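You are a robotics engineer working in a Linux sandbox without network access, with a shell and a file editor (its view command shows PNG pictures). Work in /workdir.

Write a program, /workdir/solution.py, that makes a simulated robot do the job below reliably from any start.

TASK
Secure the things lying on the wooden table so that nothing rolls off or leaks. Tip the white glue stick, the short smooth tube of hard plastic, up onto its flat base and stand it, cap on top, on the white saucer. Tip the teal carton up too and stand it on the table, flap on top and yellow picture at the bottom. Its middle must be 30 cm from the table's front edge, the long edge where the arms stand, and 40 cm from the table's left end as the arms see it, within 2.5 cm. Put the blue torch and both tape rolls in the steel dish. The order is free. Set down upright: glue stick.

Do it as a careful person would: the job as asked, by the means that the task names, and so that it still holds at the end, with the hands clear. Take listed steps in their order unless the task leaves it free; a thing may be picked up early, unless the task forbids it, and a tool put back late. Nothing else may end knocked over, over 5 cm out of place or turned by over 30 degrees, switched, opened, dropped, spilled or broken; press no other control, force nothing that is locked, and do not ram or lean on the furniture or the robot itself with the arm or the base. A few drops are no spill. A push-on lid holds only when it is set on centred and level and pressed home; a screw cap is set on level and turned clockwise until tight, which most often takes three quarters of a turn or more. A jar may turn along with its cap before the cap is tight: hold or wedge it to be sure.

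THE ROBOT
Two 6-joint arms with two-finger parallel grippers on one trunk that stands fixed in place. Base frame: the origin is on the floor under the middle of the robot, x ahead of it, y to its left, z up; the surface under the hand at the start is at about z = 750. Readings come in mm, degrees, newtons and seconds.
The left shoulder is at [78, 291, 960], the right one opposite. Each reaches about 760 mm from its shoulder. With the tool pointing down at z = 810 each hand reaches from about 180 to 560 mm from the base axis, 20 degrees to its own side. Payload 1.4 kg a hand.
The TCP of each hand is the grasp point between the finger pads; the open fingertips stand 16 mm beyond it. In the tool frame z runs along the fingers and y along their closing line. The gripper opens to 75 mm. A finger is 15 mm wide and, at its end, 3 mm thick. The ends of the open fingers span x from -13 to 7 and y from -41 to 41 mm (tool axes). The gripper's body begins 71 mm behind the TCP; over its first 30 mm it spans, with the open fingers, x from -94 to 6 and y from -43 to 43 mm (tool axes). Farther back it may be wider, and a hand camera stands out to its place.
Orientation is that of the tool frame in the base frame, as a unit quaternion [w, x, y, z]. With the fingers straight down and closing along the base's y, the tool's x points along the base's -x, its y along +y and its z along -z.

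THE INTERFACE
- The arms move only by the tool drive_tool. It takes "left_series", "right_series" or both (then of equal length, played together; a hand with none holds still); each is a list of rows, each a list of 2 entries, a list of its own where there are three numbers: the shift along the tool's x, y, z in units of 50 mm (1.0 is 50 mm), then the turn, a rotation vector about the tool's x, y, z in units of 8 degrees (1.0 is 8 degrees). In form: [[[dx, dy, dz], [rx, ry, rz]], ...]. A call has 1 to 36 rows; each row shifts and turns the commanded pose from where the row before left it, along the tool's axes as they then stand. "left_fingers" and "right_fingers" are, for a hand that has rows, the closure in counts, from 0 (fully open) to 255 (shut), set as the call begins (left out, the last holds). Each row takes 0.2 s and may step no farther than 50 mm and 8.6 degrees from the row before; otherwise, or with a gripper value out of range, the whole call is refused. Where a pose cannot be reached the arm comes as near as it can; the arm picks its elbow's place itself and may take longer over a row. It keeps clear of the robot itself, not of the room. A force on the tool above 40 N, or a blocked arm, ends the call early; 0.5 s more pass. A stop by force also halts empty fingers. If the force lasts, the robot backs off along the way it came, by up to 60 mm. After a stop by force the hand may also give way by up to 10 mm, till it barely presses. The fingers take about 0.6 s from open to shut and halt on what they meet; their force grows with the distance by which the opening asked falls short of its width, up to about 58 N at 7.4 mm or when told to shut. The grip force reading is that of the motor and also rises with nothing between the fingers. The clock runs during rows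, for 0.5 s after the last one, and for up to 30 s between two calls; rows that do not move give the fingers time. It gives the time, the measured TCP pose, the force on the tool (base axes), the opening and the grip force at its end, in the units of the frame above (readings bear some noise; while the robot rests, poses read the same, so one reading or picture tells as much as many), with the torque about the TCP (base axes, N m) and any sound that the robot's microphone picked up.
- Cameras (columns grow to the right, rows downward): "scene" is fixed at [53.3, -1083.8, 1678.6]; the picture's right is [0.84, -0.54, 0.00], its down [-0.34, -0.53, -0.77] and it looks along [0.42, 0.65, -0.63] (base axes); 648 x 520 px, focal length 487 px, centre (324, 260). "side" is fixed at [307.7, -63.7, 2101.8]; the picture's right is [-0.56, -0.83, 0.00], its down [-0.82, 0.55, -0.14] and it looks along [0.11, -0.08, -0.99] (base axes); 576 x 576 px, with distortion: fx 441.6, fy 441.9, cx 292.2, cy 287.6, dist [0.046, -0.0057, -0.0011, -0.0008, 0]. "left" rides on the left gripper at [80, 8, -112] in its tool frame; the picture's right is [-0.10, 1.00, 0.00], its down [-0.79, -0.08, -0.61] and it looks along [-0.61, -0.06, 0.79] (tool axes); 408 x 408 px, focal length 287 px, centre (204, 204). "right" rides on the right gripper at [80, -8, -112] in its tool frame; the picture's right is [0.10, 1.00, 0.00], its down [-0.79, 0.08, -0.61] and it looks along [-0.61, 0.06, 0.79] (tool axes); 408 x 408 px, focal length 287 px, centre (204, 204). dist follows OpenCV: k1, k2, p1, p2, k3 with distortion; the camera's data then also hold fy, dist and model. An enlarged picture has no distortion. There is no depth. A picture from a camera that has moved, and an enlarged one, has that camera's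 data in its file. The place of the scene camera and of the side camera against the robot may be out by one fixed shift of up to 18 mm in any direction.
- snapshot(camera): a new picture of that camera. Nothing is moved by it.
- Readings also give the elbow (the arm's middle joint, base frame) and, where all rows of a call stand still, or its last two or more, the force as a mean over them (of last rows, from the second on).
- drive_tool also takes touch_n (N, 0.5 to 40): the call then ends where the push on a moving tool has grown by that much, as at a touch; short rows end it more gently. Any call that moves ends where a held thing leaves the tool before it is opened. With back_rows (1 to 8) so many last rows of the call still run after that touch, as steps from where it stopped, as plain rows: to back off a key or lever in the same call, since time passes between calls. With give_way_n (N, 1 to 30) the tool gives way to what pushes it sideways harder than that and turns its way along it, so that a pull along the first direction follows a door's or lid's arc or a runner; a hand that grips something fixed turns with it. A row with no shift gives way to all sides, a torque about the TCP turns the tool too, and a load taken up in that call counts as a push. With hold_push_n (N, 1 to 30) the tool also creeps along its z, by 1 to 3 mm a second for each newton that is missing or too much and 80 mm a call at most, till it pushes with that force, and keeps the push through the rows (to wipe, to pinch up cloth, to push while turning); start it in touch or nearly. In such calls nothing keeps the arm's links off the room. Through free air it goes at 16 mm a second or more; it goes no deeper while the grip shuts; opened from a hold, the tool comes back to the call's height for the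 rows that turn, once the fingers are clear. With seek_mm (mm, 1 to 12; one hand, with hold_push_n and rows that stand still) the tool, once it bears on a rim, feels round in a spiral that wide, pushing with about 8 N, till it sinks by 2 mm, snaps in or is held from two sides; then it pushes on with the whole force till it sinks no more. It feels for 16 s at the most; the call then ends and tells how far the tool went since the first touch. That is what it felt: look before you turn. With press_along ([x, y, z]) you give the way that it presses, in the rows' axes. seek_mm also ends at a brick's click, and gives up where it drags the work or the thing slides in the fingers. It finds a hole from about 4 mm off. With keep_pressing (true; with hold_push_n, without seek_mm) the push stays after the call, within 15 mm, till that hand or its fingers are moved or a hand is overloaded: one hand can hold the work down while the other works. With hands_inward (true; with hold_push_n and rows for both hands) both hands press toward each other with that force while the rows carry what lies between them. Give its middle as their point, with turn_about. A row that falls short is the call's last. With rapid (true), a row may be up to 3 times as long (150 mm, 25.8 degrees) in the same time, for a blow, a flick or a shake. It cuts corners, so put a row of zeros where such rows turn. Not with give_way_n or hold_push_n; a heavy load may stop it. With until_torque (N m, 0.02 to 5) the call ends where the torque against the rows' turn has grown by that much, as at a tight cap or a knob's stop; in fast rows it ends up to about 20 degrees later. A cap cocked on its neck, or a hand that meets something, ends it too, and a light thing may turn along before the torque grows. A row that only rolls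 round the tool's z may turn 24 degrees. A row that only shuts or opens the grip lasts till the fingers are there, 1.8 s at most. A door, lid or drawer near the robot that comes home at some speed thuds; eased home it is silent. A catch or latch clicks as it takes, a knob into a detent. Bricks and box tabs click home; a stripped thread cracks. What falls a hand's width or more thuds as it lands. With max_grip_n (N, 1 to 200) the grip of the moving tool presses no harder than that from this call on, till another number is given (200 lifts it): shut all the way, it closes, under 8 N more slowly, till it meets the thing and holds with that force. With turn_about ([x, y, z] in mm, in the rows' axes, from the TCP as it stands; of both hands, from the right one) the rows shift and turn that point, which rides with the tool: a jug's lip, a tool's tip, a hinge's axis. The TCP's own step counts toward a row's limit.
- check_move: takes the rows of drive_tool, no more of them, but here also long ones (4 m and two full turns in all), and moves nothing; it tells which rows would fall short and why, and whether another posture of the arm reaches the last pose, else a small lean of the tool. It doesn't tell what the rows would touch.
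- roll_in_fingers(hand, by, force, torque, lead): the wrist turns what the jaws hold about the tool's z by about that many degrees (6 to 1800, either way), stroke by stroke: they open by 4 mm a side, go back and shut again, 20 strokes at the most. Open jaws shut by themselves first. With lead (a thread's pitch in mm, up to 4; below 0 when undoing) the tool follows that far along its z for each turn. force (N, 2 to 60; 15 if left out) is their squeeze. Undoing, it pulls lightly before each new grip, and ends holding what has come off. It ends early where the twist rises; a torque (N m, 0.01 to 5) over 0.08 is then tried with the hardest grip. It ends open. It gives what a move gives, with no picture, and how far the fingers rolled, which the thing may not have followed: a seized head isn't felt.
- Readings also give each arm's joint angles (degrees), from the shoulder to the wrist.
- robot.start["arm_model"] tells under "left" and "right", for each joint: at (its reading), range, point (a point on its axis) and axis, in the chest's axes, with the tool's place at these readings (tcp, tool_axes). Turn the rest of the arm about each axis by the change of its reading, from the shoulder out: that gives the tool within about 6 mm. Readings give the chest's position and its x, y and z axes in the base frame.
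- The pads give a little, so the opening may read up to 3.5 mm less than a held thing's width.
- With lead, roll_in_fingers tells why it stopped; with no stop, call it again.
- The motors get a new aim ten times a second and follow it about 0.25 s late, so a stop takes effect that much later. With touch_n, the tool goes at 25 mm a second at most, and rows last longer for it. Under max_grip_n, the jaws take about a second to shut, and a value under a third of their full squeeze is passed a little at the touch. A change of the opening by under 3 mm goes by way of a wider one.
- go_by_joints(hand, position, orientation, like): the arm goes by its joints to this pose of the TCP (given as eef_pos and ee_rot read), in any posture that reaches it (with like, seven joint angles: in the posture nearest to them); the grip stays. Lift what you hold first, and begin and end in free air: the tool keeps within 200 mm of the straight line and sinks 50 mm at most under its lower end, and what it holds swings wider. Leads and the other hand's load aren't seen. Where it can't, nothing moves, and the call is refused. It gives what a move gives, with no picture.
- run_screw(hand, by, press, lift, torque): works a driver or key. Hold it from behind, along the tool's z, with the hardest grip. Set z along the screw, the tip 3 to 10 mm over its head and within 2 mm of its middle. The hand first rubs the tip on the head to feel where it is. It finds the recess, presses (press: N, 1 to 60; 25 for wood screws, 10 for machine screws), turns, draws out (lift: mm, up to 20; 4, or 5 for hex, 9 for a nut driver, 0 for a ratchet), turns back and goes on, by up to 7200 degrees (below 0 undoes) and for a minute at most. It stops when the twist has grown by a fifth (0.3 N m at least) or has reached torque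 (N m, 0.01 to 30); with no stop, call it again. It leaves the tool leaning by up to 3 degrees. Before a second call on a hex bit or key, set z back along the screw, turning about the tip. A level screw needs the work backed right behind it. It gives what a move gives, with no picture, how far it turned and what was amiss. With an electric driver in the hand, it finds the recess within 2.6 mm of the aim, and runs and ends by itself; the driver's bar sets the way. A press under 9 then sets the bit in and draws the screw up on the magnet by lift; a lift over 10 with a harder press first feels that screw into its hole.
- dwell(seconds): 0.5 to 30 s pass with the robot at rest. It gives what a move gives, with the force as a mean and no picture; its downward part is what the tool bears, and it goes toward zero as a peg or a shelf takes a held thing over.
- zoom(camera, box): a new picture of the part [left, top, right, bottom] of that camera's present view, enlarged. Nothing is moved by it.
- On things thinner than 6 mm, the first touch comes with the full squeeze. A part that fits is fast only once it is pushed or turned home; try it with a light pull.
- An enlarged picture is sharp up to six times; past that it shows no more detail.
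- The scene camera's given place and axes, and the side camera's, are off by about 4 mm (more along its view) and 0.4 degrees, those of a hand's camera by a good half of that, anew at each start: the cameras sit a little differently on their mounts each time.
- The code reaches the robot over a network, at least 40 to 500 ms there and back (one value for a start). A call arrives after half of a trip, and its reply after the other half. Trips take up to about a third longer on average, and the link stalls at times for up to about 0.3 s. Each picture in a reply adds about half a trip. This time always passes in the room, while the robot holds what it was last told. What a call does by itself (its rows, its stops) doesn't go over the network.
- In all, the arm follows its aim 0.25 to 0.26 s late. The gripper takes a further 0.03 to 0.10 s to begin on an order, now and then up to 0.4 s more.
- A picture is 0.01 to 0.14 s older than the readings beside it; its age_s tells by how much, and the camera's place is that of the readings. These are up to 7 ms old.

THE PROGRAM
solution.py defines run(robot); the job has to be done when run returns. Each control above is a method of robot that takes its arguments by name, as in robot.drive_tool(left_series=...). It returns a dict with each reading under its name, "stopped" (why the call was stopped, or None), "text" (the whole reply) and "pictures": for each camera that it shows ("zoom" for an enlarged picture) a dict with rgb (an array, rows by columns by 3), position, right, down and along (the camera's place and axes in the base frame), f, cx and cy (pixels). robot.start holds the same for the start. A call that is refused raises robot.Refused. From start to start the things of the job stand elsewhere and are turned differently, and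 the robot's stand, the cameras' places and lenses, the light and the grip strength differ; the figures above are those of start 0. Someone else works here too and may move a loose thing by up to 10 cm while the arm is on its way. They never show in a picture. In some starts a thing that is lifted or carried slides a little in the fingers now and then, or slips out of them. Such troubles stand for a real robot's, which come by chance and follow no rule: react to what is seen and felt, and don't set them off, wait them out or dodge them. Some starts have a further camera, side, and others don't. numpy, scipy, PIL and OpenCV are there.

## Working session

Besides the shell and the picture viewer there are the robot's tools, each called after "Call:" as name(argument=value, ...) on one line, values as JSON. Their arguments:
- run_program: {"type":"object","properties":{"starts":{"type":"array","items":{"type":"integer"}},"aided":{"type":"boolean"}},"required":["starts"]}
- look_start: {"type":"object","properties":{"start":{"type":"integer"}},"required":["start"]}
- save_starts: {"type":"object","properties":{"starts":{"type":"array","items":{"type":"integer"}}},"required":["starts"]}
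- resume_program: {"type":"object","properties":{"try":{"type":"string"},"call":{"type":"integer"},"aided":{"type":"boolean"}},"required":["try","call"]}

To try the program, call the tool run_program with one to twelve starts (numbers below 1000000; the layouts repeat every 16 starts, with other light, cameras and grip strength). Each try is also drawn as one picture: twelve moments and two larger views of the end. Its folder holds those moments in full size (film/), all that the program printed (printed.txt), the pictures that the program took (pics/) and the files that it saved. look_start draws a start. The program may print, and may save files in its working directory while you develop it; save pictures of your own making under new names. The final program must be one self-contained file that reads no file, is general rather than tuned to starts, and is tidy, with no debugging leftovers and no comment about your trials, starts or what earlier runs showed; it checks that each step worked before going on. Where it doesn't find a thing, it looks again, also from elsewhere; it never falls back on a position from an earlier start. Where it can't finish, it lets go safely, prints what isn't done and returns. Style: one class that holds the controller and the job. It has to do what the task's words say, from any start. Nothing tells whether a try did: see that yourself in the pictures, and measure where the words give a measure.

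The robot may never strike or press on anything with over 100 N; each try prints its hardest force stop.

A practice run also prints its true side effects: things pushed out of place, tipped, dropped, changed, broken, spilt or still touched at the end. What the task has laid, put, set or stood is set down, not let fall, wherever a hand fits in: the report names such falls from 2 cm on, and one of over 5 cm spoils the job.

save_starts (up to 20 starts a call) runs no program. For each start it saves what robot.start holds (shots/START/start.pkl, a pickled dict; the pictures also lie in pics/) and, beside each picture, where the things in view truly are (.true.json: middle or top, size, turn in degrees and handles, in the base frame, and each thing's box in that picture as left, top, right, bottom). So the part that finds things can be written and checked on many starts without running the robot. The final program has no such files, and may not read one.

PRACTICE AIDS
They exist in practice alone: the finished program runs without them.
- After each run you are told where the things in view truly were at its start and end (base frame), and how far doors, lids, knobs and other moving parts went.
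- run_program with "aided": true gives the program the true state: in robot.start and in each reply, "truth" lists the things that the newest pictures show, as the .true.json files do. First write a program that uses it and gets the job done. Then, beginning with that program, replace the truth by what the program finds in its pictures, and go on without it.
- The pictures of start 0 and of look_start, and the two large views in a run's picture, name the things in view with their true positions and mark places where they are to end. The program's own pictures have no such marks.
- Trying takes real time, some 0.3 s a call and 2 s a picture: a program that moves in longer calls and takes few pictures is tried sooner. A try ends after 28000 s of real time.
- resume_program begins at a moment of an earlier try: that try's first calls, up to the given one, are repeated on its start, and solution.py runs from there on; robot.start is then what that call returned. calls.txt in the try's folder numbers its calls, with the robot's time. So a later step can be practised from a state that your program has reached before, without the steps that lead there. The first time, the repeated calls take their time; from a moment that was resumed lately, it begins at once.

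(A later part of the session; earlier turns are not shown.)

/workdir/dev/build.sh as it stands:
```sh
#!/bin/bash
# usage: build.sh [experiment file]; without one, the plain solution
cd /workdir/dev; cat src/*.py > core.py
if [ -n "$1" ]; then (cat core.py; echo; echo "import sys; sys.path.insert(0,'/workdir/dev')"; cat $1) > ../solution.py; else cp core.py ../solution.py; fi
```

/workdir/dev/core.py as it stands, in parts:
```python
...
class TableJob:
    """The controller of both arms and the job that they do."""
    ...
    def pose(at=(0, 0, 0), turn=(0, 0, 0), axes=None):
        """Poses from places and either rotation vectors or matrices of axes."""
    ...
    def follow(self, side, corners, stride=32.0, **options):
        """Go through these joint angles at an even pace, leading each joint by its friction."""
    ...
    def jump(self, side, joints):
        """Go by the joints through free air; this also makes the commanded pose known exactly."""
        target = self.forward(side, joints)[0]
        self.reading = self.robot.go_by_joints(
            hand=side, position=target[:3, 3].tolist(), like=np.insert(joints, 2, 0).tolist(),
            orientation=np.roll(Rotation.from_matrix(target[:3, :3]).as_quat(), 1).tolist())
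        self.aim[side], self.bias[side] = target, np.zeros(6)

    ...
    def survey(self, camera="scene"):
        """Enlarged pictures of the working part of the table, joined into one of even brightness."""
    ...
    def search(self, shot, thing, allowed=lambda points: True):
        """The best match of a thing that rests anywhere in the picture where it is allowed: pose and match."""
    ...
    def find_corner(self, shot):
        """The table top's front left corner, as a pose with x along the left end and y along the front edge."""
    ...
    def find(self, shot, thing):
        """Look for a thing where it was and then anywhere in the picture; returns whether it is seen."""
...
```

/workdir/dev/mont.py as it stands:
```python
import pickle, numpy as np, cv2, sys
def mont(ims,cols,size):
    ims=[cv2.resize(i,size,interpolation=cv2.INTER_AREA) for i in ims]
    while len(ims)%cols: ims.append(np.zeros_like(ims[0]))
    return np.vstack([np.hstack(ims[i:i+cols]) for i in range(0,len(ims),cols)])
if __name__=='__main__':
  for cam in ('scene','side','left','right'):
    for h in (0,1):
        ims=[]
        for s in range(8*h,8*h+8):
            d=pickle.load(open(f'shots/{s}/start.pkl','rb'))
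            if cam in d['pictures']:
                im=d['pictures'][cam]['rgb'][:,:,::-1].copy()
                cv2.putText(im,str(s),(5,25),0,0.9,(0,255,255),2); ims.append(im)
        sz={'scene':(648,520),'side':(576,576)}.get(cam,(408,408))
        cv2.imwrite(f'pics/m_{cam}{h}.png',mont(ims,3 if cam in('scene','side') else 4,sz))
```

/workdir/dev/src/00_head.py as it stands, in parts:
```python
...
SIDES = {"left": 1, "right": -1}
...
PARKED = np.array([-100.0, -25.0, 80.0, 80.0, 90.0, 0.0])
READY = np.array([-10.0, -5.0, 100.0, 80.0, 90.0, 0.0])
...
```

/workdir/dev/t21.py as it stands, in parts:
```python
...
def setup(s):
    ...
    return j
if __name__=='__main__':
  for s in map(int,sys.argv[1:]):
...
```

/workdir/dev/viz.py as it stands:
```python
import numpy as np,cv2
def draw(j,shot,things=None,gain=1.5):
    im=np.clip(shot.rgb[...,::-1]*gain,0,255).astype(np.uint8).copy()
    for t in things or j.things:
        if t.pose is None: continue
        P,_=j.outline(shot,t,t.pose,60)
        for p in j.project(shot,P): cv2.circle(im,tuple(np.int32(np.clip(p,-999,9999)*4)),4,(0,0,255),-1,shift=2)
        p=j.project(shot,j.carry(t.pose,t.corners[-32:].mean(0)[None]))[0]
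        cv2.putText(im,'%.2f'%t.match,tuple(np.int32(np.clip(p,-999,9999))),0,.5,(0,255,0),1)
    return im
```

View /workdir/pics/t.png

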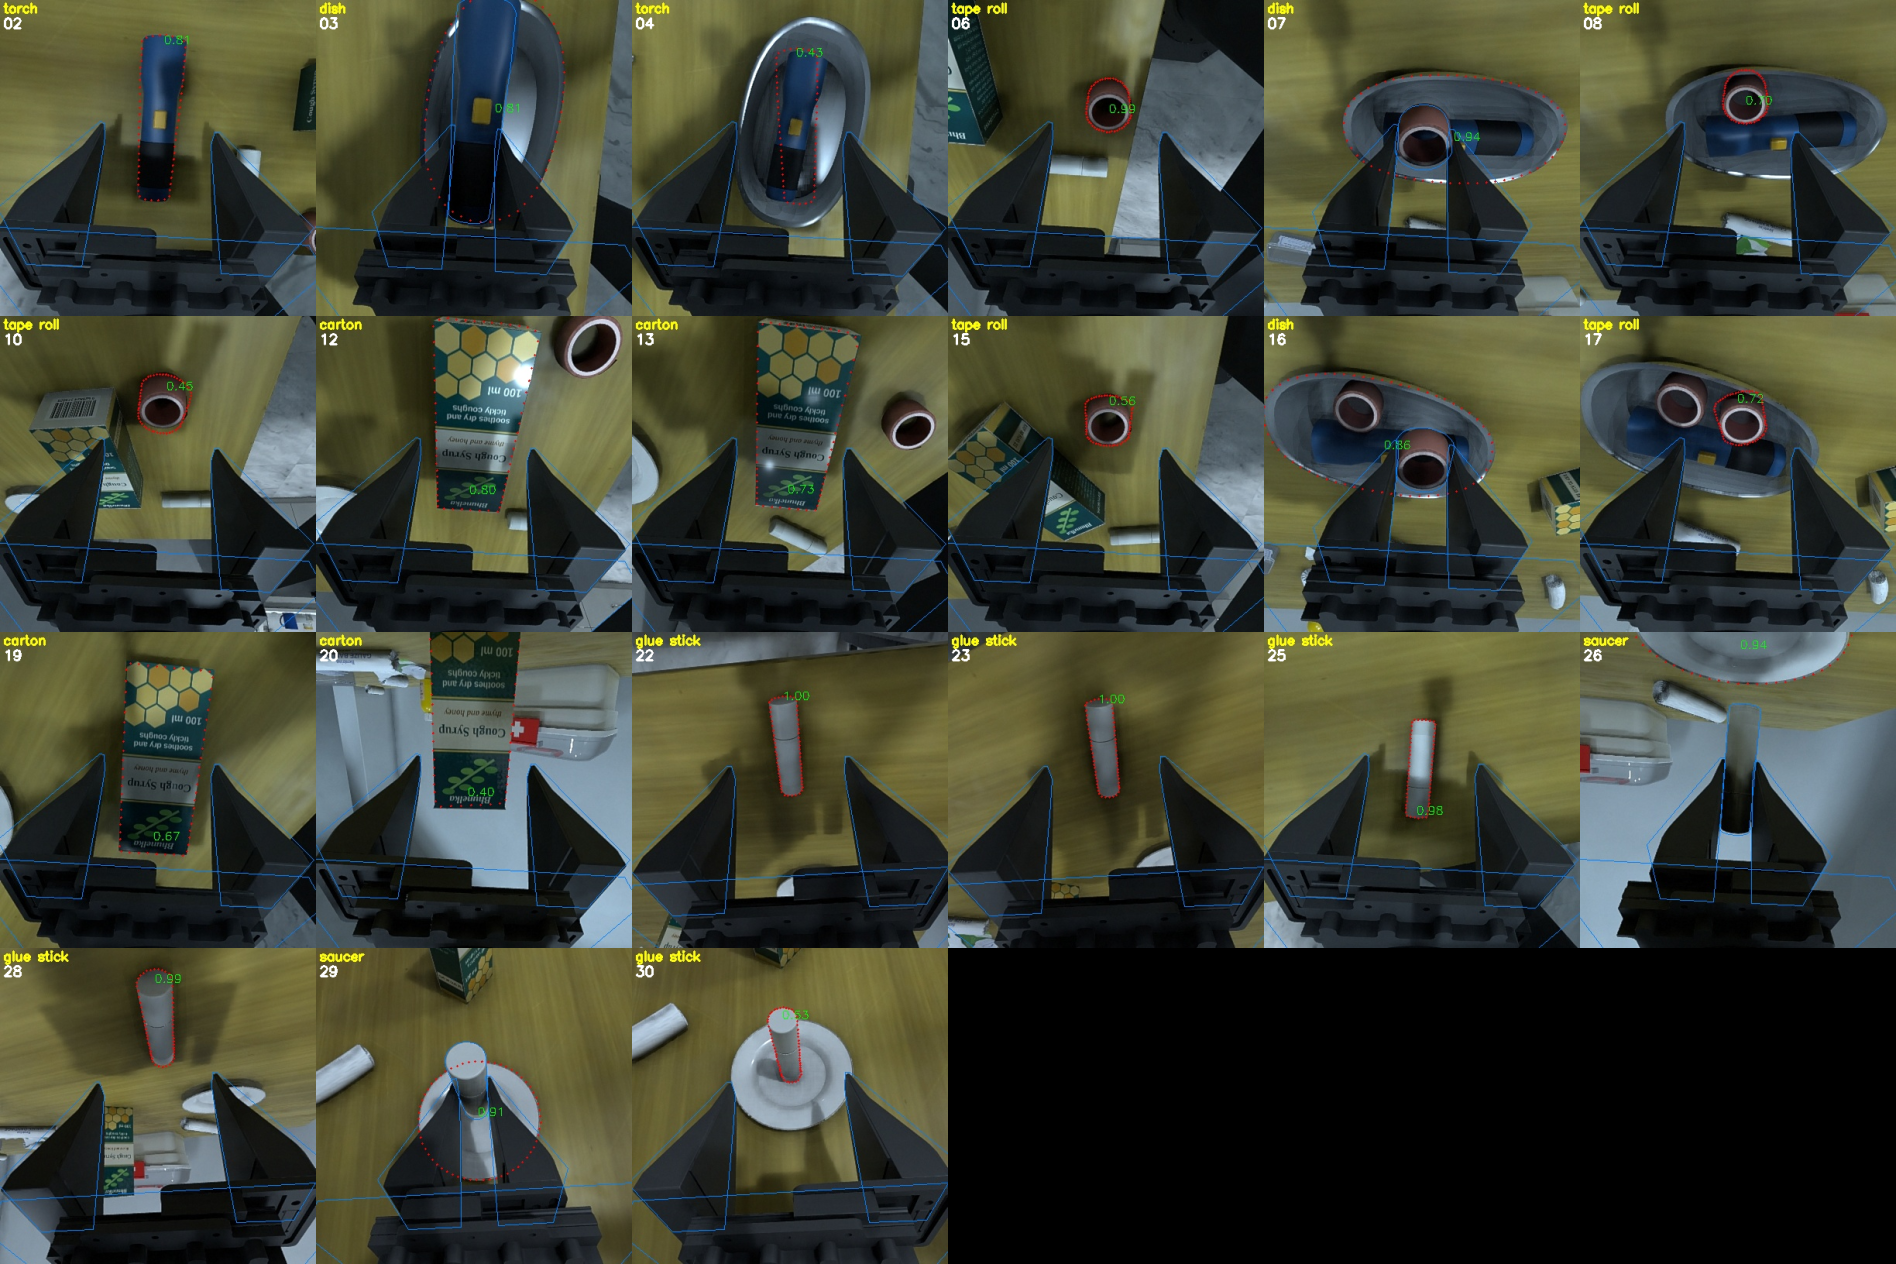

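```bash
cd /workdir; python3 - <<'E'
import pickle,cv2,numpy as np,sys
S=pickle.load(open('runs/008_start5/states.pkl','rb'))
b=np.clip(S[-1]['shot'].rgb[...,::-1]*1.6,0,255).astype(np.uint8)
cv2.imwrite('pics/t2.png',b)
E
```

```text
(no output)
```

View /workdir/pics/t2.png

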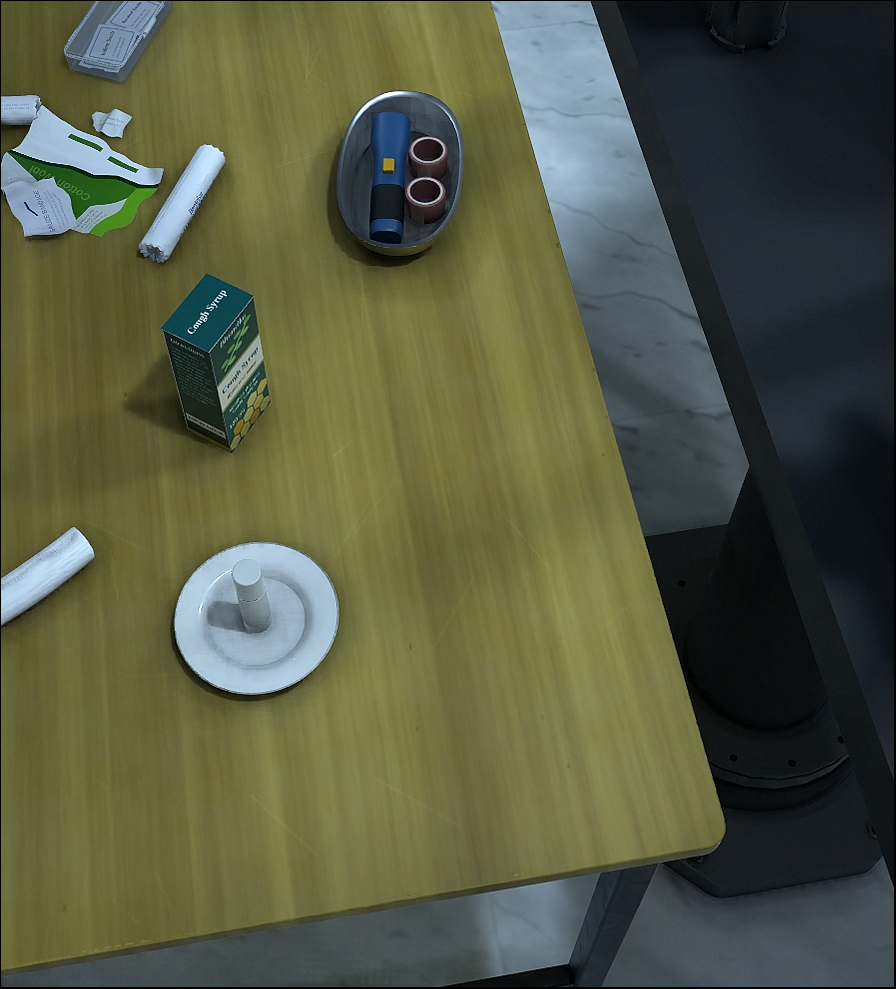

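```bash
cd /workdir/dev; cat > exp3.py <<'E'
def run(robot):
    import pickle
    j=TableJob(robot)
    for side in SIDES:
        j.jump(side, READY); j.follow(side, PARKED)
    o=j.survey(); o.rgb=np.uint8(np.clip(o.rgb+0.5,0,255))
    pickle.dump((robot.start,o),open('ov.pkl','wb'))
E
./build.sh exp3.py
```

```text
(no output)
```

Call:
run_program(starts=[0,1,2,3,4,6,7,8,9,10,11,12])

```text
start 0: the program ran to its end; ended at 14 s after 8 calls; force stops 0; side effects: none; picture: runs/009_start0/film.png
truly, at the start (base frame, mm): glue stick middle [313.0, 118.0, 760.0], turned -90.0 degrees; saucer top [577.0, 160.0, 755.0], turned 32.0 degrees; cough syrup carton middle [400.0, 1.0, 771.0], turned 0.0 degrees; table top top [715.0, -250.0, 750.0], turned -90.0 degrees; pocket torch middle [366.0, 213.0, 767.0], turned -145.0 degrees; dressing dish top [368.0, -242.0, 754.0], turned -78.0 degrees; plaster tape roll middle [282.0, -17.0, 762.0], turned -157.0 degrees; plaster tape roll middle [263.0, -93.0, 762.0], turned 74.0 degrees; torch switch middle [364.0, 212.0, 784.0], slid to 0.0 (shut 0.0, open 8.0); steel dressing dish middle [368.0, -242.0, 769.0], turned -78.0 degrees; glue stick cap middle [281.0, 118.0, 760.0], turned -90.0 degrees; carton flap middle [400.0, 73.0, 771.0], turned to -0.0 degrees (shut 0.0, open 88.0); long wrapped bandage middle [566.0, -266.0, 762.0]; saucer middle [577.0, 160.0, 759.0], turned 32.0 degrees
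truly, at the end (base frame, mm): glue stick middle [313.0, 118.0, 760.0], turned -90.0 degrees; saucer top [577.0, 160.0, 755.0], turned 32.0 degrees; cough syrup carton middle [400.0, 1.0, 771.0], turned 0.0 degrees; table top top [715.0, -250.0, 750.0], turned -90.0 degrees; pocket torch middle [366.0, 213.0, 767.0], turned -145.0 degrees; dressing dish top [368.0, -242.0, 754.0], turned -78.0 degrees; plaster tape roll middle [282.0, -17.0, 762.0], turned -157.0 degrees; plaster tape roll middle [263.0, -93.0, 762.0], turned 74.0 degrees
truly, parts that move: torch switch slides from 0 (shut) to 8 (open) mm: 0 at the start, 0 to 0 on the way, 0 at the end; carton flap turns from 0 (shut) to 88 (open) degrees: -0 at the start, -0 to -0 on the way, -0 at the end; clear case lid turns from 0 (shut) to 95 (open) degrees: -0 at the start, -0 to -0 on the way, -0 at the end

start 1: the program ran to its end; ended at 14 s after 8 calls; force stops 0; side effects: none; picture: runs/009_start1/film.png
truly, at the start (base frame, mm): glue stick middle [264.0, 118.0, 760.0], turned -90.0 degrees; saucer top [524.0, 133.0, 755.0], turned 153.0 degrees; cough syrup carton middle [350.0, 1.0, 771.0], turned 0.0 degrees; table top top [665.0, -250.0, 750.0], turned -90.0 degrees; pocket torch middle [431.0, 291.0, 767.0], turned -139.0 degrees; dressing dish top [371.0, -201.0, 754.0], turned -51.0 degrees; plaster tape roll middle [238.0, -50.0, 762.0], turned 137.0 degrees; plaster tape roll middle [213.0, -133.0, 762.0], turned -7.0 degrees; carton flap middle [350.0, 73.0, 771.0], turned to -0.0 degrees (shut 0.0, open 88.0); steel dressing dish middle [371.0, -201.0, 769.0], turned -51.0 degrees; glue stick cap middle [232.0, 118.0, 760.0], turned -90.0 degrees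; torch switch middle [429.0, 290.0, 784.0], slid to 0.0 (shut 0.0, open 8.0); saucer middle [524.0, 133.0, 759.0], turned 153.0 degrees; long wrapped bandage middle [516.0, -266.0, 762.0]; long gauze roll middle [668.0, 90.0, 763.0]; torn foil wrapper middle [612.0, -319.0, 753.0]
truly, at the end (base frame, mm): glue stick middle [264.0, 118.0, 760.0], turned -90.0 degrees; saucer top [524.0, 133.0, 755.0], turned 153.0 degrees; cough syrup carton middle [350.0, 1.0, 771.0], turned 0.0 degrees; table top top [665.0, -250.0, 750.0], turned -90.0 degrees; pocket torch middle [431.0, 291.0, 767.0], turned -139.0 degrees; dressing dish top [371.0, -201.0, 754.0], turned -51.0 degrees; plaster tape roll middle [238.0, -50.0, 762.0], turned 137.0 degrees; plaster tape roll middle [213.0, -133.0, 762.0], turned -7.0 degrees
truly, parts that move: carton flap turns from 0 (shut) to 88 (open) degrees: -0 at the start, -0 to -0 on the way, -0 at the end; torch switch slides from 0 (shut) to 8 (open) mm: 0 at the start, 0 to 0 on the way, 0 at the end; red latch turns from 0 (shut) to 70 (open) degrees: 0 at the start, 0 to 0 on the way, 0 at the end; clear case lid turns from 0 (shut) to 95 (open) degrees: -0 at the start, -0 to -0 on the way, -0 at the end

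start 2: the program ran to its end; ended at 13 s after 8 calls; force stops 0; side effects: none; picture: runs/009_start2/film.png
truly, at the start (base frame, mm): glue stick middle [314.0, 68.0, 760.0], turned -90.0 degrees; saucer top [581.0, 178.0, 755.0], turned -3.0 degrees; cough syrup carton middle [400.0, -49.0, 771.0], turned 0.0 degrees; table top top [715.0, -300.0, 750.0], turned -90.0 degrees; pocket torch middle [417.0, 159.0, 767.0], turned -150.0 degrees; dressing dish top [430.0, -308.0, 754.0], turned 121.0 degrees; plaster tape roll middle [307.0, -28.0, 762.0], turned 111.0 degrees; plaster tape roll middle [282.0, -185.0, 762.0], turned -153.0 degrees; glue stick cap middle [282.0, 68.0, 760.0], turned -90.0 degrees; steel dressing dish middle [430.0, -308.0, 769.0], turned 121.0 degrees; torch switch middle [415.0, 158.0, 784.0], slid to 0.0 (shut 0.0, open 8.0); carton flap middle [400.0, 23.0, 771.0], turned to -0.0 degrees (shut 0.0, open 88.0); long wrapped bandage middle [566.0, -316.0, 762.0]; saucer middle [581.0, 178.0, 759.0], turned -3.0 degrees; torn foil wrapper middle [662.0, -369.0, 753.0]; paper scrap middle [628.0, -433.0, 754.0]
truly, at the end (base frame, mm): glue stick middle [314.0, 68.0, 760.0], turned -90.0 degrees; saucer top [581.0, 178.0, 755.0], turned -3.0 degrees; cough syrup carton middle [400.0, -49.0, 771.0], turned 0.0 degrees; table top top [715.0, -300.0, 750.0], turned -90.0 degrees; pocket torch middle [417.0, 159.0, 767.0], turned -150.0 degrees; dressing dish top [430.0, -308.0, 754.0], turned 121.0 degrees; plaster tape roll middle [307.0, -28.0, 762.0], turned 111.0 degrees; plaster tape roll middle [282.0, -185.0, 762.0], turned -153.0 degrees
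truly, parts that move: torch switch slides from 0 (shut) to 8 (open) mm: 0 at the start, 0 to 0 on the way, 0 at the end; carton flap turns from 0 (shut) to 88 (open) degrees: -0 at the start, -0 to -0 on the way, -0 at the end

start 3: the program ran to its end; ended at 16 s after 10 calls; force stops 0; side effects: none; picture: runs/009_start3/film.png
truly, at the start (base frame, mm): glue stick middle [364.0, 168.0, 760.0], turned -90.0 degrees; saucer top [587.0, 167.0, 755.0], turned 11.0 degrees; cough syrup carton middle [450.0, 51.0, 771.0], turned 0.0 degrees; table top top [765.0, -200.0, 750.0], turned -90.0 degrees; pocket torch middle [486.0, 326.0, 767.0], turned 107.0 degrees; dressing dish top [380.0, -200.0, 754.0], turned -93.0 degrees; plaster tape roll middle [391.0, 107.0, 762.0], turned -89.0 degrees; plaster tape roll middle [321.0, -36.0, 762.0], turned -115.0 degrees; glue stick cap middle [332.0, 168.0, 760.0], turned -90.0 degrees; carton flap middle [450.0, 123.0, 771.0], turned to -0.0 degrees (shut 0.0, open 88.0); torch switch middle [486.0, 328.0, 784.0], slid to 0.0 (shut 0.0, open 8.0); steel dressing dish middle [380.0, -200.0, 769.0], turned -93.0 degrees; saucer middle [587.0, 167.0, 759.0], turned 11.0 degrees; long wrapped bandage middle [616.0, -216.0, 762.0]
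truly, at the end (base frame, mm): glue stick middle [364.0, 168.0, 760.0], turned -90.0 degrees; saucer top [587.0, 167.0, 755.0], turned 11.0 degrees; cough syrup carton middle [450.0, 51.0, 771.0], turned 0.0 degrees; table top top [765.0, -200.0, 750.0], turned -90.0 degrees; pocket torch middle [486.0, 326.0, 767.0], turned 107.0 degrees; dressing dish top [380.0, -200.0, 754.0], turned -93.0 degrees; plaster tape roll middle [391.0, 107.0, 762.0], turned -89.0 degrees; plaster tape roll middle [321.0, -36.0, 762.0], turned -115.0 degrees
truly, parts that move: carton flap turns from 0 (shut) to 88 (open) degrees: -0 at the start, -0 to -0 on the way, -0 at the end; torch switch slides from 0 (shut) to 8 (open) mm: 0 at the start, 0 to 0 on the way, 0 at the end

start 4: the program ran to its end; ended at 18 s after 10 calls; force stops 0; side effects: none; picture: runs/009_start4/film.png
truly, at the start (base frame, mm): glue stick middle [314.0, 168.0, 760.0], turned -90.0 degrees; saucer top [533.0, 203.0, 755.0], turned 8.0 degrees; cough syrup carton middle [400.0, 51.0, 771.0], turned 0.0 degrees; table top top [715.0, -200.0, 750.0], turned -90.0 degrees; pocket torch middle [398.0, 359.0, 767.0], turned -27.0 degrees; dressing dish top [411.0, -116.0, 754.0], turned -9.0 degrees; plaster tape roll middle [327.0, 122.0, 762.0], turned 4.0 degrees; plaster tape roll middle [296.0, -14.0, 762.0], turned 3.0 degrees; steel dressing dish middle [411.0, -116.0, 769.0], turned -9.0 degrees; carton flap middle [400.0, 123.0, 771.0], turned to -0.0 degrees (shut 0.0, open 88.0); glue stick cap middle [282.0, 168.0, 760.0], turned -90.0 degrees; torch switch middle [400.0, 358.0, 784.0], slid to 0.0 (shut 0.0, open 8.0); saucer middle [533.0, 203.0, 759.0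], turned 8.0 degrees; long wrapped bandage middle [566.0, -216.0, 762.0]
truly, at the end (base frame, mm): glue stick middle [314.0, 168.0, 760.0], turned -90.0 degrees; saucer top [533.0, 203.0, 755.0], turned 8.0 degrees; cough syrup carton middle [400.0, 51.0, 771.0], turned 0.0 degrees; table top top [715.0, -200.0, 750.0], turned -90.0 degrees; pocket torch middle [398.0, 359.0, 767.0], turned -27.0 degrees; dressing dish top [411.0, -116.0, 754.0], turned -9.0 degrees; plaster tape roll middle [327.0, 122.0, 762.0], turned 4.0 degrees; plaster tape roll middle [296.0, -14.0, 762.0], turned 3.0 degrees
truly, parts that move: carton flap turns from 0 (shut) to 88 (open) degrees: -0 at the start, -0 to -0 on the way, -0 at the end; torch switch slides from 0 (shut) to 8 (open) mm: 0 at the start, 0 to 0 on the way, 0 at the end; clear case lid turns from 0 (shut) to 95 (open) degrees: -0 at the start, -0 to -0 on the way, -0 at the end

start 6: the program ran to its end; ended at 15 s after 10 calls; force stops 0; side effects: none; picture: runs/009_start6/film.png
truly, at the start (base frame, mm): glue stick middle [364.0, 168.0, 760.0], turned -90.0 degrees; saucer top [623.0, 219.0, 755.0], turned -45.0 degrees; cough syrup carton middle [450.0, 51.0, 771.0], turned 0.0 degrees; table top top [765.0, -200.0, 750.0], turned -90.0 degrees; pocket torch middle [392.0, 330.0, 767.0], turned 161.0 degrees; dressing dish top [439.0, -253.0, 754.0], turned -165.0 degrees; plaster tape roll middle [360.0, 42.0, 762.0], turned -31.0 degrees; plaster tape roll middle [321.0, -116.0, 762.0], turned -16.0 degrees; glue stick cap middle [332.0, 168.0, 760.0], turned -90.0 degrees; carton flap middle [450.0, 123.0, 771.0], turned to -0.0 degrees (shut 0.0, open 88.0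); torch switch middle [390.0, 330.0, 784.0], slid to 0.0 (shut 0.0, open 8.0); steel dressing dish middle [439.0, -253.0, 769.0], turned -165.0 degrees; saucer middle [623.0, 219.0, 759.0], turned -45.0 degrees
truly, at the end (base frame, mm): glue stick middle [364.0, 168.0, 760.0], turned -90.0 degrees; saucer top [623.0, 219.0, 755.0], turned -45.0 degrees; cough syrup carton middle [450.0, 51.0, 771.0], turned 0.0 degrees; table top top [765.0, -200.0, 750.0], turned -90.0 degrees; pocket torch middle [392.0, 330.0, 767.0], turned 161.0 degrees; dressing dish top [439.0, -253.0, 754.0], turned -165.0 degrees; plaster tape roll middle [360.0, 42.0, 762.0], turned -31.0 degrees; plaster tape roll middle [321.0, -116.0, 762.0], turned -16.0 degrees
truly, parts that move: carton flap turns from 0 (shut) to 88 (open) degrees: -0 at the start, -0 to -0 on the way, -0 at the end; torch switch slides from 0 (shut) to 8 (open) mm: 0 at the start, 0 to 0 on the way, 0 at the end

start 7: the program ran to its end; ended at 13 s after 8 calls; force stops 0; side effects: none; picture: runs/009_start7/film.png
truly, at the start (base frame, mm): glue stick middle [414.0, 118.0, 760.0], turned -90.0 degrees; saucer top [631.0, 123.0, 755.0], turned 6.0 degrees; cough syrup carton middle [500.0, 1.0, 771.0], turned 0.0 degrees; table top top [815.0, -250.0, 750.0], turned -90.0 degrees; pocket torch middle [527.0, 241.0, 767.0], turned 16.0 degrees; dressing dish top [465.0, -264.0, 754.0], turned -72.0 degrees; plaster tape roll middle [382.0, 35.0, 762.0], turned 65.0 degrees; plaster tape roll middle [385.0, -69.0, 762.0], turned 138.0 degrees; glue stick cap middle [382.0, 118.0, 760.0], turned -90.0 degrees; carton flap middle [500.0, 73.0, 771.0], turned to -0.0 degrees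 (shut 0.0, open 88.0); steel dressing dish middle [465.0, -264.0, 769.0], turned -72.0 degrees; torch switch middle [530.0, 241.0, 784.0], slid to 0.0 (shut 0.0, open 8.0); saucer middle [631.0, 123.0, 759.0], turned 6.0 degrees; long wrapped bandage middle [666.0, -266.0, 762.0]
truly, at the end (base frame, mm): glue stick middle [414.0, 118.0, 760.0], turned -90.0 degrees; saucer top [631.0, 123.0, 755.0], turned 6.0 degrees; cough syrup carton middle [500.0, 1.0, 771.0], turned 0.0 degrees; table top top [815.0, -250.0, 750.0], turned -90.0 degrees; pocket torch middle [527.0, 241.0, 767.0], turned 16.0 degrees; dressing dish top [465.0, -264.0, 754.0], turned -72.0 degrees; plaster tape roll middle [382.0, 35.0, 762.0], turned 65.0 degrees; plaster tape roll middle [385.0, -69.0, 762.0], turned 138.0 degrees
truly, parts that move: carton flap turns from 0 (shut) to 88 (open) degrees: -0 at the start, -0 to -0 on the way, -0 at the end; torch switch slides from 0 (shut) to 8 (open) mm: 0 at the start, 0 to 0 on the way, 0 at the end

start 8: the program ran to its end; ended at 17 s after 10 calls; force stops 0; side effects: none; picture: runs/009_start8/film.png
truly, at the start (base frame, mm): glue stick middle [314.0, 68.0, 760.0], turned -90.0 degrees; saucer top [569.0, 51.0, 755.0], turned -176.0 degrees; cough syrup carton middle [400.0, -49.0, 771.0], turned 0.0 degrees; table top top [715.0, -300.0, 750.0], turned -90.0 degrees; pocket torch middle [454.0, 213.0, 767.0], turned 123.0 degrees; dressing dish top [412.0, -321.0, 754.0], turned 1.0 degrees; plaster tape roll middle [321.0, -71.0, 762.0], turned 63.0 degrees; plaster tape roll middle [271.0, -250.0, 762.0], turned 155.0 degrees; glue stick cap middle [282.0, 68.0, 760.0], turned -90.0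 degrees; carton flap middle [400.0, 23.0, 771.0], turned to -0.0 degrees (shut 0.0, open 88.0); steel dressing dish middle [412.0, -321.0, 769.0], turned 1.0 degrees; torch switch middle [452.0, 215.0, 784.0], slid to 0.0 (shut 0.0, open 8.0); long wrapped bandage middle [566.0, -316.0, 762.0]; saucer middle [569.0, 51.0, 759.0], turned -176.0 degrees; torn foil wrapper middle [662.0, -369.0, 753.0]; paper scrap middle [628.0, -433.0, 754.0]
truly, at the end (base frame, mm): glue stick middle [314.0, 68.0, 760.0], turned -90.0 degrees; saucer top [569.0, 51.0, 755.0], turned -176.0 degrees; cough syrup carton middle [400.0, -49.0, 771.0], turned 0.0 degrees; table top top [715.0, -300.0, 750.0], turned -90.0 degrees; pocket torch middle [454.0, 213.0, 767.0], turned 123.0 degrees; dressing dish top [412.0, -321.0, 754.0], turned 1.0 degrees; plaster tape roll middle [321.0, -71.0, 762.0], turned 63.0 degrees; plaster tape roll middle [271.0, -250.0, 762.0], turned 155.0 degrees
truly, parts that move: carton flap turns from 0 (shut) to 88 (open) degrees: -0 at the start, -0 to -0 on the way, -0 at the end; torch switch slides from 0 (shut) to 8 (open) mm: 0 at the start, 0 to 0 on the way, 0 at the end

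start 9: the program ran to its end; ended at 15 s after 10 calls; force stops 0; side effects: none; picture: runs/009_start9/film.png
truly, at the start (base frame, mm): glue stick middle [364.0, 168.0, 760.0], turned -90.0 degrees; saucer top [575.0, 172.0, 755.0], turned -87.0 degrees; cough syrup carton middle [450.0, 51.0, 771.0], turned 0.0 degrees; table top top [765.0, -200.0, 750.0], turned -90.0 degrees; pocket torch middle [422.0, 305.0, 767.0], turned -106.0 degrees; dressing dish top [492.0, -276.0, 754.0], turned -79.0 degrees; plaster tape roll middle [349.0, 20.0, 762.0], turned 32.0 degrees; plaster tape roll middle [357.0, 90.0, 762.0], turned -140.0 degrees; glue stick cap middle [332.0, 168.0, 760.0], turned -90.0 degrees; carton flap middle [450.0, 123.0, 771.0], turned to -0.0 degrees (shut 0.0, open 88.0); torch switch middle [422.0, 302.0, 784.0], slid to 0.0 (shut 0.0, open 8.0); saucer middle [575.0, 172.0, 759.0], turned -87.0 degrees; steel dressing dish middle [492.0, -276.0, 769.0], turned -79.0 degrees
truly, at the end (base frame, mm): glue stick middle [364.0, 168.0, 760.0], turned -90.0 degrees; saucer top [575.0, 172.0, 755.0], turned -87.0 degrees; cough syrup carton middle [450.0, 51.0, 771.0], turned 0.0 degrees; table top top [765.0, -200.0, 750.0], turned -90.0 degrees; pocket torch middle [422.0, 305.0, 767.0], turned -106.0 degrees; dressing dish top [492.0, -276.0, 754.0], turned -79.0 degrees; plaster tape roll middle [349.0, 20.0, 762.0], turned 32.0 degrees; plaster tape roll middle [357.0, 90.0, 762.0], turned -140.0 degrees
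truly, parts that move: carton flap turns from 0 (shut) to 88 (open) degrees: -0 at the start, -0 to -0 on the way, -0 at the end; torch switch slides from 0 (shut) to 8 (open) mm: 0 at the start, 0 to 0 on the way, 0 at the end

start 10: the program ran to its end; ended at 18 s after 10 calls; force stops 0; side effects: none; picture: runs/009_start10/film.png
truly, at the start (base frame, mm): glue stick middle [264.0, 118.0, 760.0], turned -90.0 degrees; saucer top [500.0, 227.0, 755.0], turned 46.0 degrees; cough syrup carton middle [350.0, 1.0, 771.0], turned 0.0 degrees; table top top [665.0, -250.0, 750.0], turned -90.0 degrees; pocket torch middle [259.0, 241.0, 767.0], turned -178.0 degrees; dressing dish top [360.0, -321.0, 754.0], turned -36.0 degrees; plaster tape roll middle [217.0, 54.0, 762.0], turned -91.0 degrees; plaster tape roll middle [214.0, -244.0, 762.0], turned -109.0 degrees; carton flap middle [350.0, 73.0, 771.0], turned to -0.0 degrees (shut 0.0, open 88.0); glue stick cap middle [232.0, 118.0, 760.0], turned -90.0 degrees; torch switch middle [256.0, 241.0, 784.0], slid to 0.0 (shut 0.0, open 8.0); steel dressing dish middle [360.0, -321.0, 769.0], turned -36.0 degrees; saucer middle [500.0, 227.0, 759.0], turned 46.0 degrees; long wrapped bandage middle [516.0, -266.0, 762.0]; red latch middle [710.0, -113.0, 848.0], turned to 0.0 degrees (shut 0.0, open 70.0); long gauze roll middle [668.0, 90.0, 763.0]
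truly, at the end (base frame, mm): glue stick middle [264.0, 118.0, 760.0], turned -90.0 degrees; saucer top [500.0, 227.0, 755.0], turned 46.0 degrees; cough syrup carton middle [350.0, 1.0, 771.0], turned 0.0 degrees; table top top [665.0, -250.0, 750.0], turned -90.0 degrees; pocket torch middle [259.0, 241.0, 767.0], turned -178.0 degrees; dressing dish top [360.0, -321.0, 754.0], turned -36.0 degrees; plaster tape roll middle [217.0, 54.0, 762.0], turned -91.0 degrees; plaster tape roll middle [214.0, -244.0, 762.0], turned -109.0 degrees
truly, parts that move: carton flap turns from 0 (shut) to 88 (open) degrees: -0 at the start, -0 to -0 on the way, -0 at the end; torch switch slides from 0 (shut) to 8 (open) mm: 0 at the start, 0 to 0 on the way, 0 at the end; red latch turns from 0 (shut) to 70 (open) degrees: 0 at the start, 0 to 0 on the way, 0 at the end; clear case lid turns from 0 (shut) to 95 (open) degrees: -0 at the start, -0 to -0 on the way, -0 at the end

start 11: the program ran to its end; ended at 13 s after 8 calls; force stops 0; side effects: none; picture: runs/009_start11/film.png
truly, at the start (base frame, mm): glue stick middle [363.0, 168.0, 760.0], turned -90.0 degrees; saucer top [632.0, 248.0, 755.0], turned 13.0 degrees; cough syrup carton middle [450.0, 51.0, 771.0], turned 0.0 degrees; table top top [765.0, -200.0, 750.0], turned -90.0 degrees; pocket torch middle [434.0, 290.0, 767.0], turned 22.0 degrees; dressing dish top [435.0, -192.0, 754.0], turned -128.0 degrees; plaster tape roll middle [385.0, 80.0, 762.0], turned 155.0 degrees; plaster tape roll middle [349.0, -44.0, 762.0], turned -117.0 degrees; glue stick cap middle [331.0, 168.0, 760.0], turned -90.0 degrees; torch switch middle [436.0, 291.0, 784.0], slid to 0.0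 (shut 0.0, open 8.0); carton flap middle [450.0, 123.0, 771.0], turned to -0.0 degrees (shut 0.0, open 88.0); steel dressing dish middle [435.0, -192.0, 769.0], turned -128.0 degrees; saucer middle [632.0, 248.0, 759.0], turned 13.0 degrees; long wrapped bandage middle [616.0, -216.0, 762.0]
truly, at the end (base frame, mm): glue stick middle [363.0, 168.0, 760.0], turned -90.0 degrees; saucer top [632.0, 248.0, 755.0], turned 13.0 degrees; cough syrup carton middle [450.0, 51.0, 771.0], turned 0.0 degrees; table top top [765.0, -200.0, 750.0], turned -90.0 degrees; pocket torch middle [434.0, 290.0, 767.0], turned 22.0 degrees; dressing dish top [435.0, -192.0, 754.0], turned -128.0 degrees; plaster tape roll middle [385.0, 80.0, 762.0], turned 155.0 degrees; plaster tape roll middle [349.0, -44.0, 762.0], turned -117.0 degrees
truly, parts that move: torch switch slides from 0 (shut) to 8 (open) mm: 0 at the start, 0 to 0 on the way, 0 at the end; carton flap turns from 0 (shut) to 88 (open) degrees: -0 at the start, -0 to -0 on the way, -0 at the end

start 12: the program ran to its end; ended at 14 s after 8 calls; force stops 0; side effects: none; picture: runs/009_start12/film.png
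truly, at the start (base frame, mm): glue stick middle [314.0, 118.0, 760.0], turned -90.0 degrees; saucer top [554.0, 108.0, 755.0], turned 90.0 degrees; cough syrup carton middle [400.0, 1.0, 771.0], turned 0.0 degrees; table top top [715.0, -250.0, 750.0], turned -90.0 degrees; pocket torch middle [358.0, 212.0, 767.0], turned 14.0 degrees; dressing dish top [384.0, -256.0, 754.0], turned 172.0 degrees; plaster tape roll middle [270.0, 34.0, 762.0], turned 62.0 degrees; plaster tape roll middle [334.0, -8.0, 762.0], turned -9.0 degrees; torch switch middle [361.0, 212.0, 784.0], slid to 0.0 (shut 0.0, open 8.0); glue stick cap middle [282.0, 118.0, 760.0], turned -90.0 degrees; steel dressing dish middle [384.0, -256.0, 769.0], turned 172.0 degrees; carton flap middle [400.0, 73.0, 771.0], turned to -0.0 degrees (shut 0.0, open 88.0); long wrapped bandage middle [566.0, -266.0, 762.0]; saucer middle [554.0, 108.0, 759.0], turned 90.0 degrees
truly, at the end (base frame, mm): glue stick middle [314.0, 118.0, 760.0], turned -90.0 degrees; saucer top [554.0, 108.0, 755.0], turned 90.0 degrees; cough syrup carton middle [400.0, 1.0, 771.0], turned 0.0 degrees; table top top [715.0, -250.0, 750.0], turned -90.0 degrees; pocket torch middle [358.0, 212.0, 767.0], turned 14.0 degrees; dressing dish top [384.0, -256.0, 754.0], turned 172.0 degrees; plaster tape roll middle [270.0, 34.0, 762.0], turned 62.0 degrees; plaster tape roll middle [334.0, -8.0, 762.0], turned -9.0 degrees
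truly, parts that move: torch switch slides from 0 (shut) to 8 (open) mm: 0 at the start, 0 to 0 on the way, 0 at the end; carton flap turns from 0 (shut) to 88 (open) degrees: -0 at the start, -0 to -0 on the way, -0 at the end; clear case lid turns from 0 (shut) to 95 (open) degrees: -0 at the start, -0 to -0 on the way, -0 at the end
```

```bash
ls /workdir/runs
```

```text
002_start5
003_start5
006_start37
007_start5
008_start5
009_start0
009_start1
009_start10
009_start11
009_start12
009_start2
009_start3
009_start4
009_start6
009_start7
009_start8
009_start9
```

```bash
cd /workdir; cat > dev/t22.py <<'E'
import sys; sys.path.insert(0,'dev')
from core import *
import pickle,glob,time
from t21 import setup
from viz import draw
from mont import mont
np.set_printoptions(precision=0,suppress=True,linewidth=200)
def load(s):
    st,o=pickle.load(open(glob.glob(f'runs/*_start{s}/ov.pkl')[0],'rb')); o.rgb=np.float32(o.rgb)
    j=TableJob(SimpleNamespace(start=st)); return j,o
if __name__=='__main__':
  for s in map(int,sys.argv[1:]):
    j,o=load(s); T=setup(s); j.find_corner(o); out=f'{s}: c{(j.corner-T.corner)[:2,3]}'
    for t,u in zip(j.things,T.things):
        ok=j.find(o,t)
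        if not ok: out+=f' {t.name} LOST'; continue
        if t in j.rolls: u=min(T.rolls,key=lambda u:np.linalg.norm(u.pose-t.pose))
        d=(t.pose-u.pose)[:2,3]-(j.corner-T.corner)[:2,3]
        out+=f' {t.name[:3]}{d}{t.match:.2f}'+('' if t.pose[:3,2]@u.pose[:3,2]>0.98 else ' WRONG')
    p,m=j.search(o,j.stick,lambda P:np.linalg.norm(P-j.stick.pose[:3,3],axis=-1)>50); out+=f' | 2nd stick {m:.2f}'
    p,m=j.search(o,j.rolls[0],lambda P:np.all([np.linalg.norm(P-r.pose[:3,3],axis=-1)>40 for r in j.rolls],0)); out+=f' roll {m:.2f}'
    print(out,flush=True); cv2.imwrite(f'pics/ov{s}.jpg',draw(j,o))
E
python3 dev/t22.py 0 1 2 3 4 6 > /tmp/a.txt 2>&1 & python3 dev/t22.py 7 8 9 10 11 12 > /tmp/b.txt 2>&1; wait; cat /tmp/a.txt /tmp/b.txt; python3 - <<'E'
import sys,cv2; sys.path.insert(0,'/workdir/dev')
from mont import mont
cv2.imwrite('/workdir/pics/t.png',mont([cv2.imread(f'/workdir/pics/ov{s}.jpg') for s in (0,1,2,3,4,6,7,8,9,10,11,12)],4,(480,450)))
E
```

```text
0: c[-3. -9.] dis[-1. -2.]0.94 sau[-1. -6.]1.00 car[ 0. -2.]0.73 tor[-1. -3.]0.72 glu[1. 1.]0.97 tap[-1. -3.]0.88 tap[-1. -1.]0.85 | 2nd stick 0.45 roll 0.36
1: c[-23.  -0.] dis[ 8. -4.]0.92 sau[ 8. -4.]1.00 car[ 6. -1.]0.87 tor[ 6. -1.]0.51 glu[4. 2.]0.90 tap[ 6. -3.]0.86 tap[ 6. -3.]0.73 | 2nd stick 0.51 roll 0.45
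2: c[-6. -1.] dis[-1. -3.]0.97 sau[ 2. -8.]1.00 car[-0. -1.]0.81 torch LOST glu[0. 1.]0.79 tap[ 2. -8.]0.76 WRONG tap[ 4. -7.]0.71 WRONG | 2nd stick 0.41 roll 0.59
3: c[-24.   6.] dis[ 3. -7.]0.85 sau[ 6. -1.]0.99 car[ 4. -2.]0.76 tor[ 6. -0.]0.75 glu[ 2. -2.]0.98 tap[ 5. -1.]0.73 WRONG tap[ 4. -0.]0.70 WRONG | 2nd stick 0.58 roll 0.41
4: c[-20.   7.] dis[7. 0.]0.95 sau[7. 1.]1.00 car[7. 0.]0.65 tor[7. 1.]0.71 glu[5. 1.]0.99 tap[9. 2.]0.76 WRONG tap[ 8. -0.]0.73 WRONG | 2nd stick 0.62 roll 0.42
6: c[ 9. -8.] dis[3. 3.]0.98 sau[4. 1.]1.00 car[3. 1.]0.68 tor[5. 0.]0.75 glu[3. 2.]0.97 tap[5. 3.]0.77 tap[2. 1.]0.72 | 2nd stick 0.64 roll 0.00
7: c[-13.  -0.] dis[3. 1.]0.92 sau[ 4. -4.]1.00 car[4. 2.]0.82 torch LOST glu[3. 3.]0.86 tap[ 4. -1.]0.78 tap[ 5. -3.]0.78 WRONG | 2nd stick 0.40 roll 0.00
8: c[-10. -10.] dis[-4.  1.]1.00 sau[-8. -4.]1.00 car[-4. -0.]0.80 tor[-6. -3.]0.66 glu[-4. -0.]0.98 tap[-3.  0.]0.88 tap[-4. -1.]0.80 | 2nd stick 0.41 roll 0.00
9: c[-1. -1.] dis[7. 2.]0.87 sau[ 5. -1.]0.99 car[6. 2.]0.65 tor[ 4. -2.]0.73 glu[5. 1.]0.93 tap[ 9. -6.]0.81 WRONG tap[ 8. -4.]0.76 WRONG | 2nd stick 0.41 roll 0.00
10: c[ 10. -11.] dis[9. 1.]0.83 sau[5. 5.]1.00 car[8. 2.]0.54 tor[5. 2.]0.75 glu[6. 2.]1.00 tap[7. 1.]0.85 tap[9. 5.]0.78 WRONG | 2nd stick 0.65 roll 0.45
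11: c[22.  9.] dis[4. 9.]0.93 sau[1. 4.]0.98 car[3. 5.]0.69 tor[4. 3.]0.81 glu[4. 4.]0.96 tap[ 8. 10.]0.71 WRONG tap[6. 9.]0.78 WRONG | 2nd stick 0.55 roll 0.00
12: c[-24.   9.] dis[ 6. -1.]0.91 sau[8. 2.]1.00 car[ 6. -0.]0.76 tor[7. 1.]0.73 glu[ 3. -0.]0.95 tap[7. 1.]0.70 WRONG tap[ 2. -3.]0.69 | 2nd stick 0.73 roll 0.38
```

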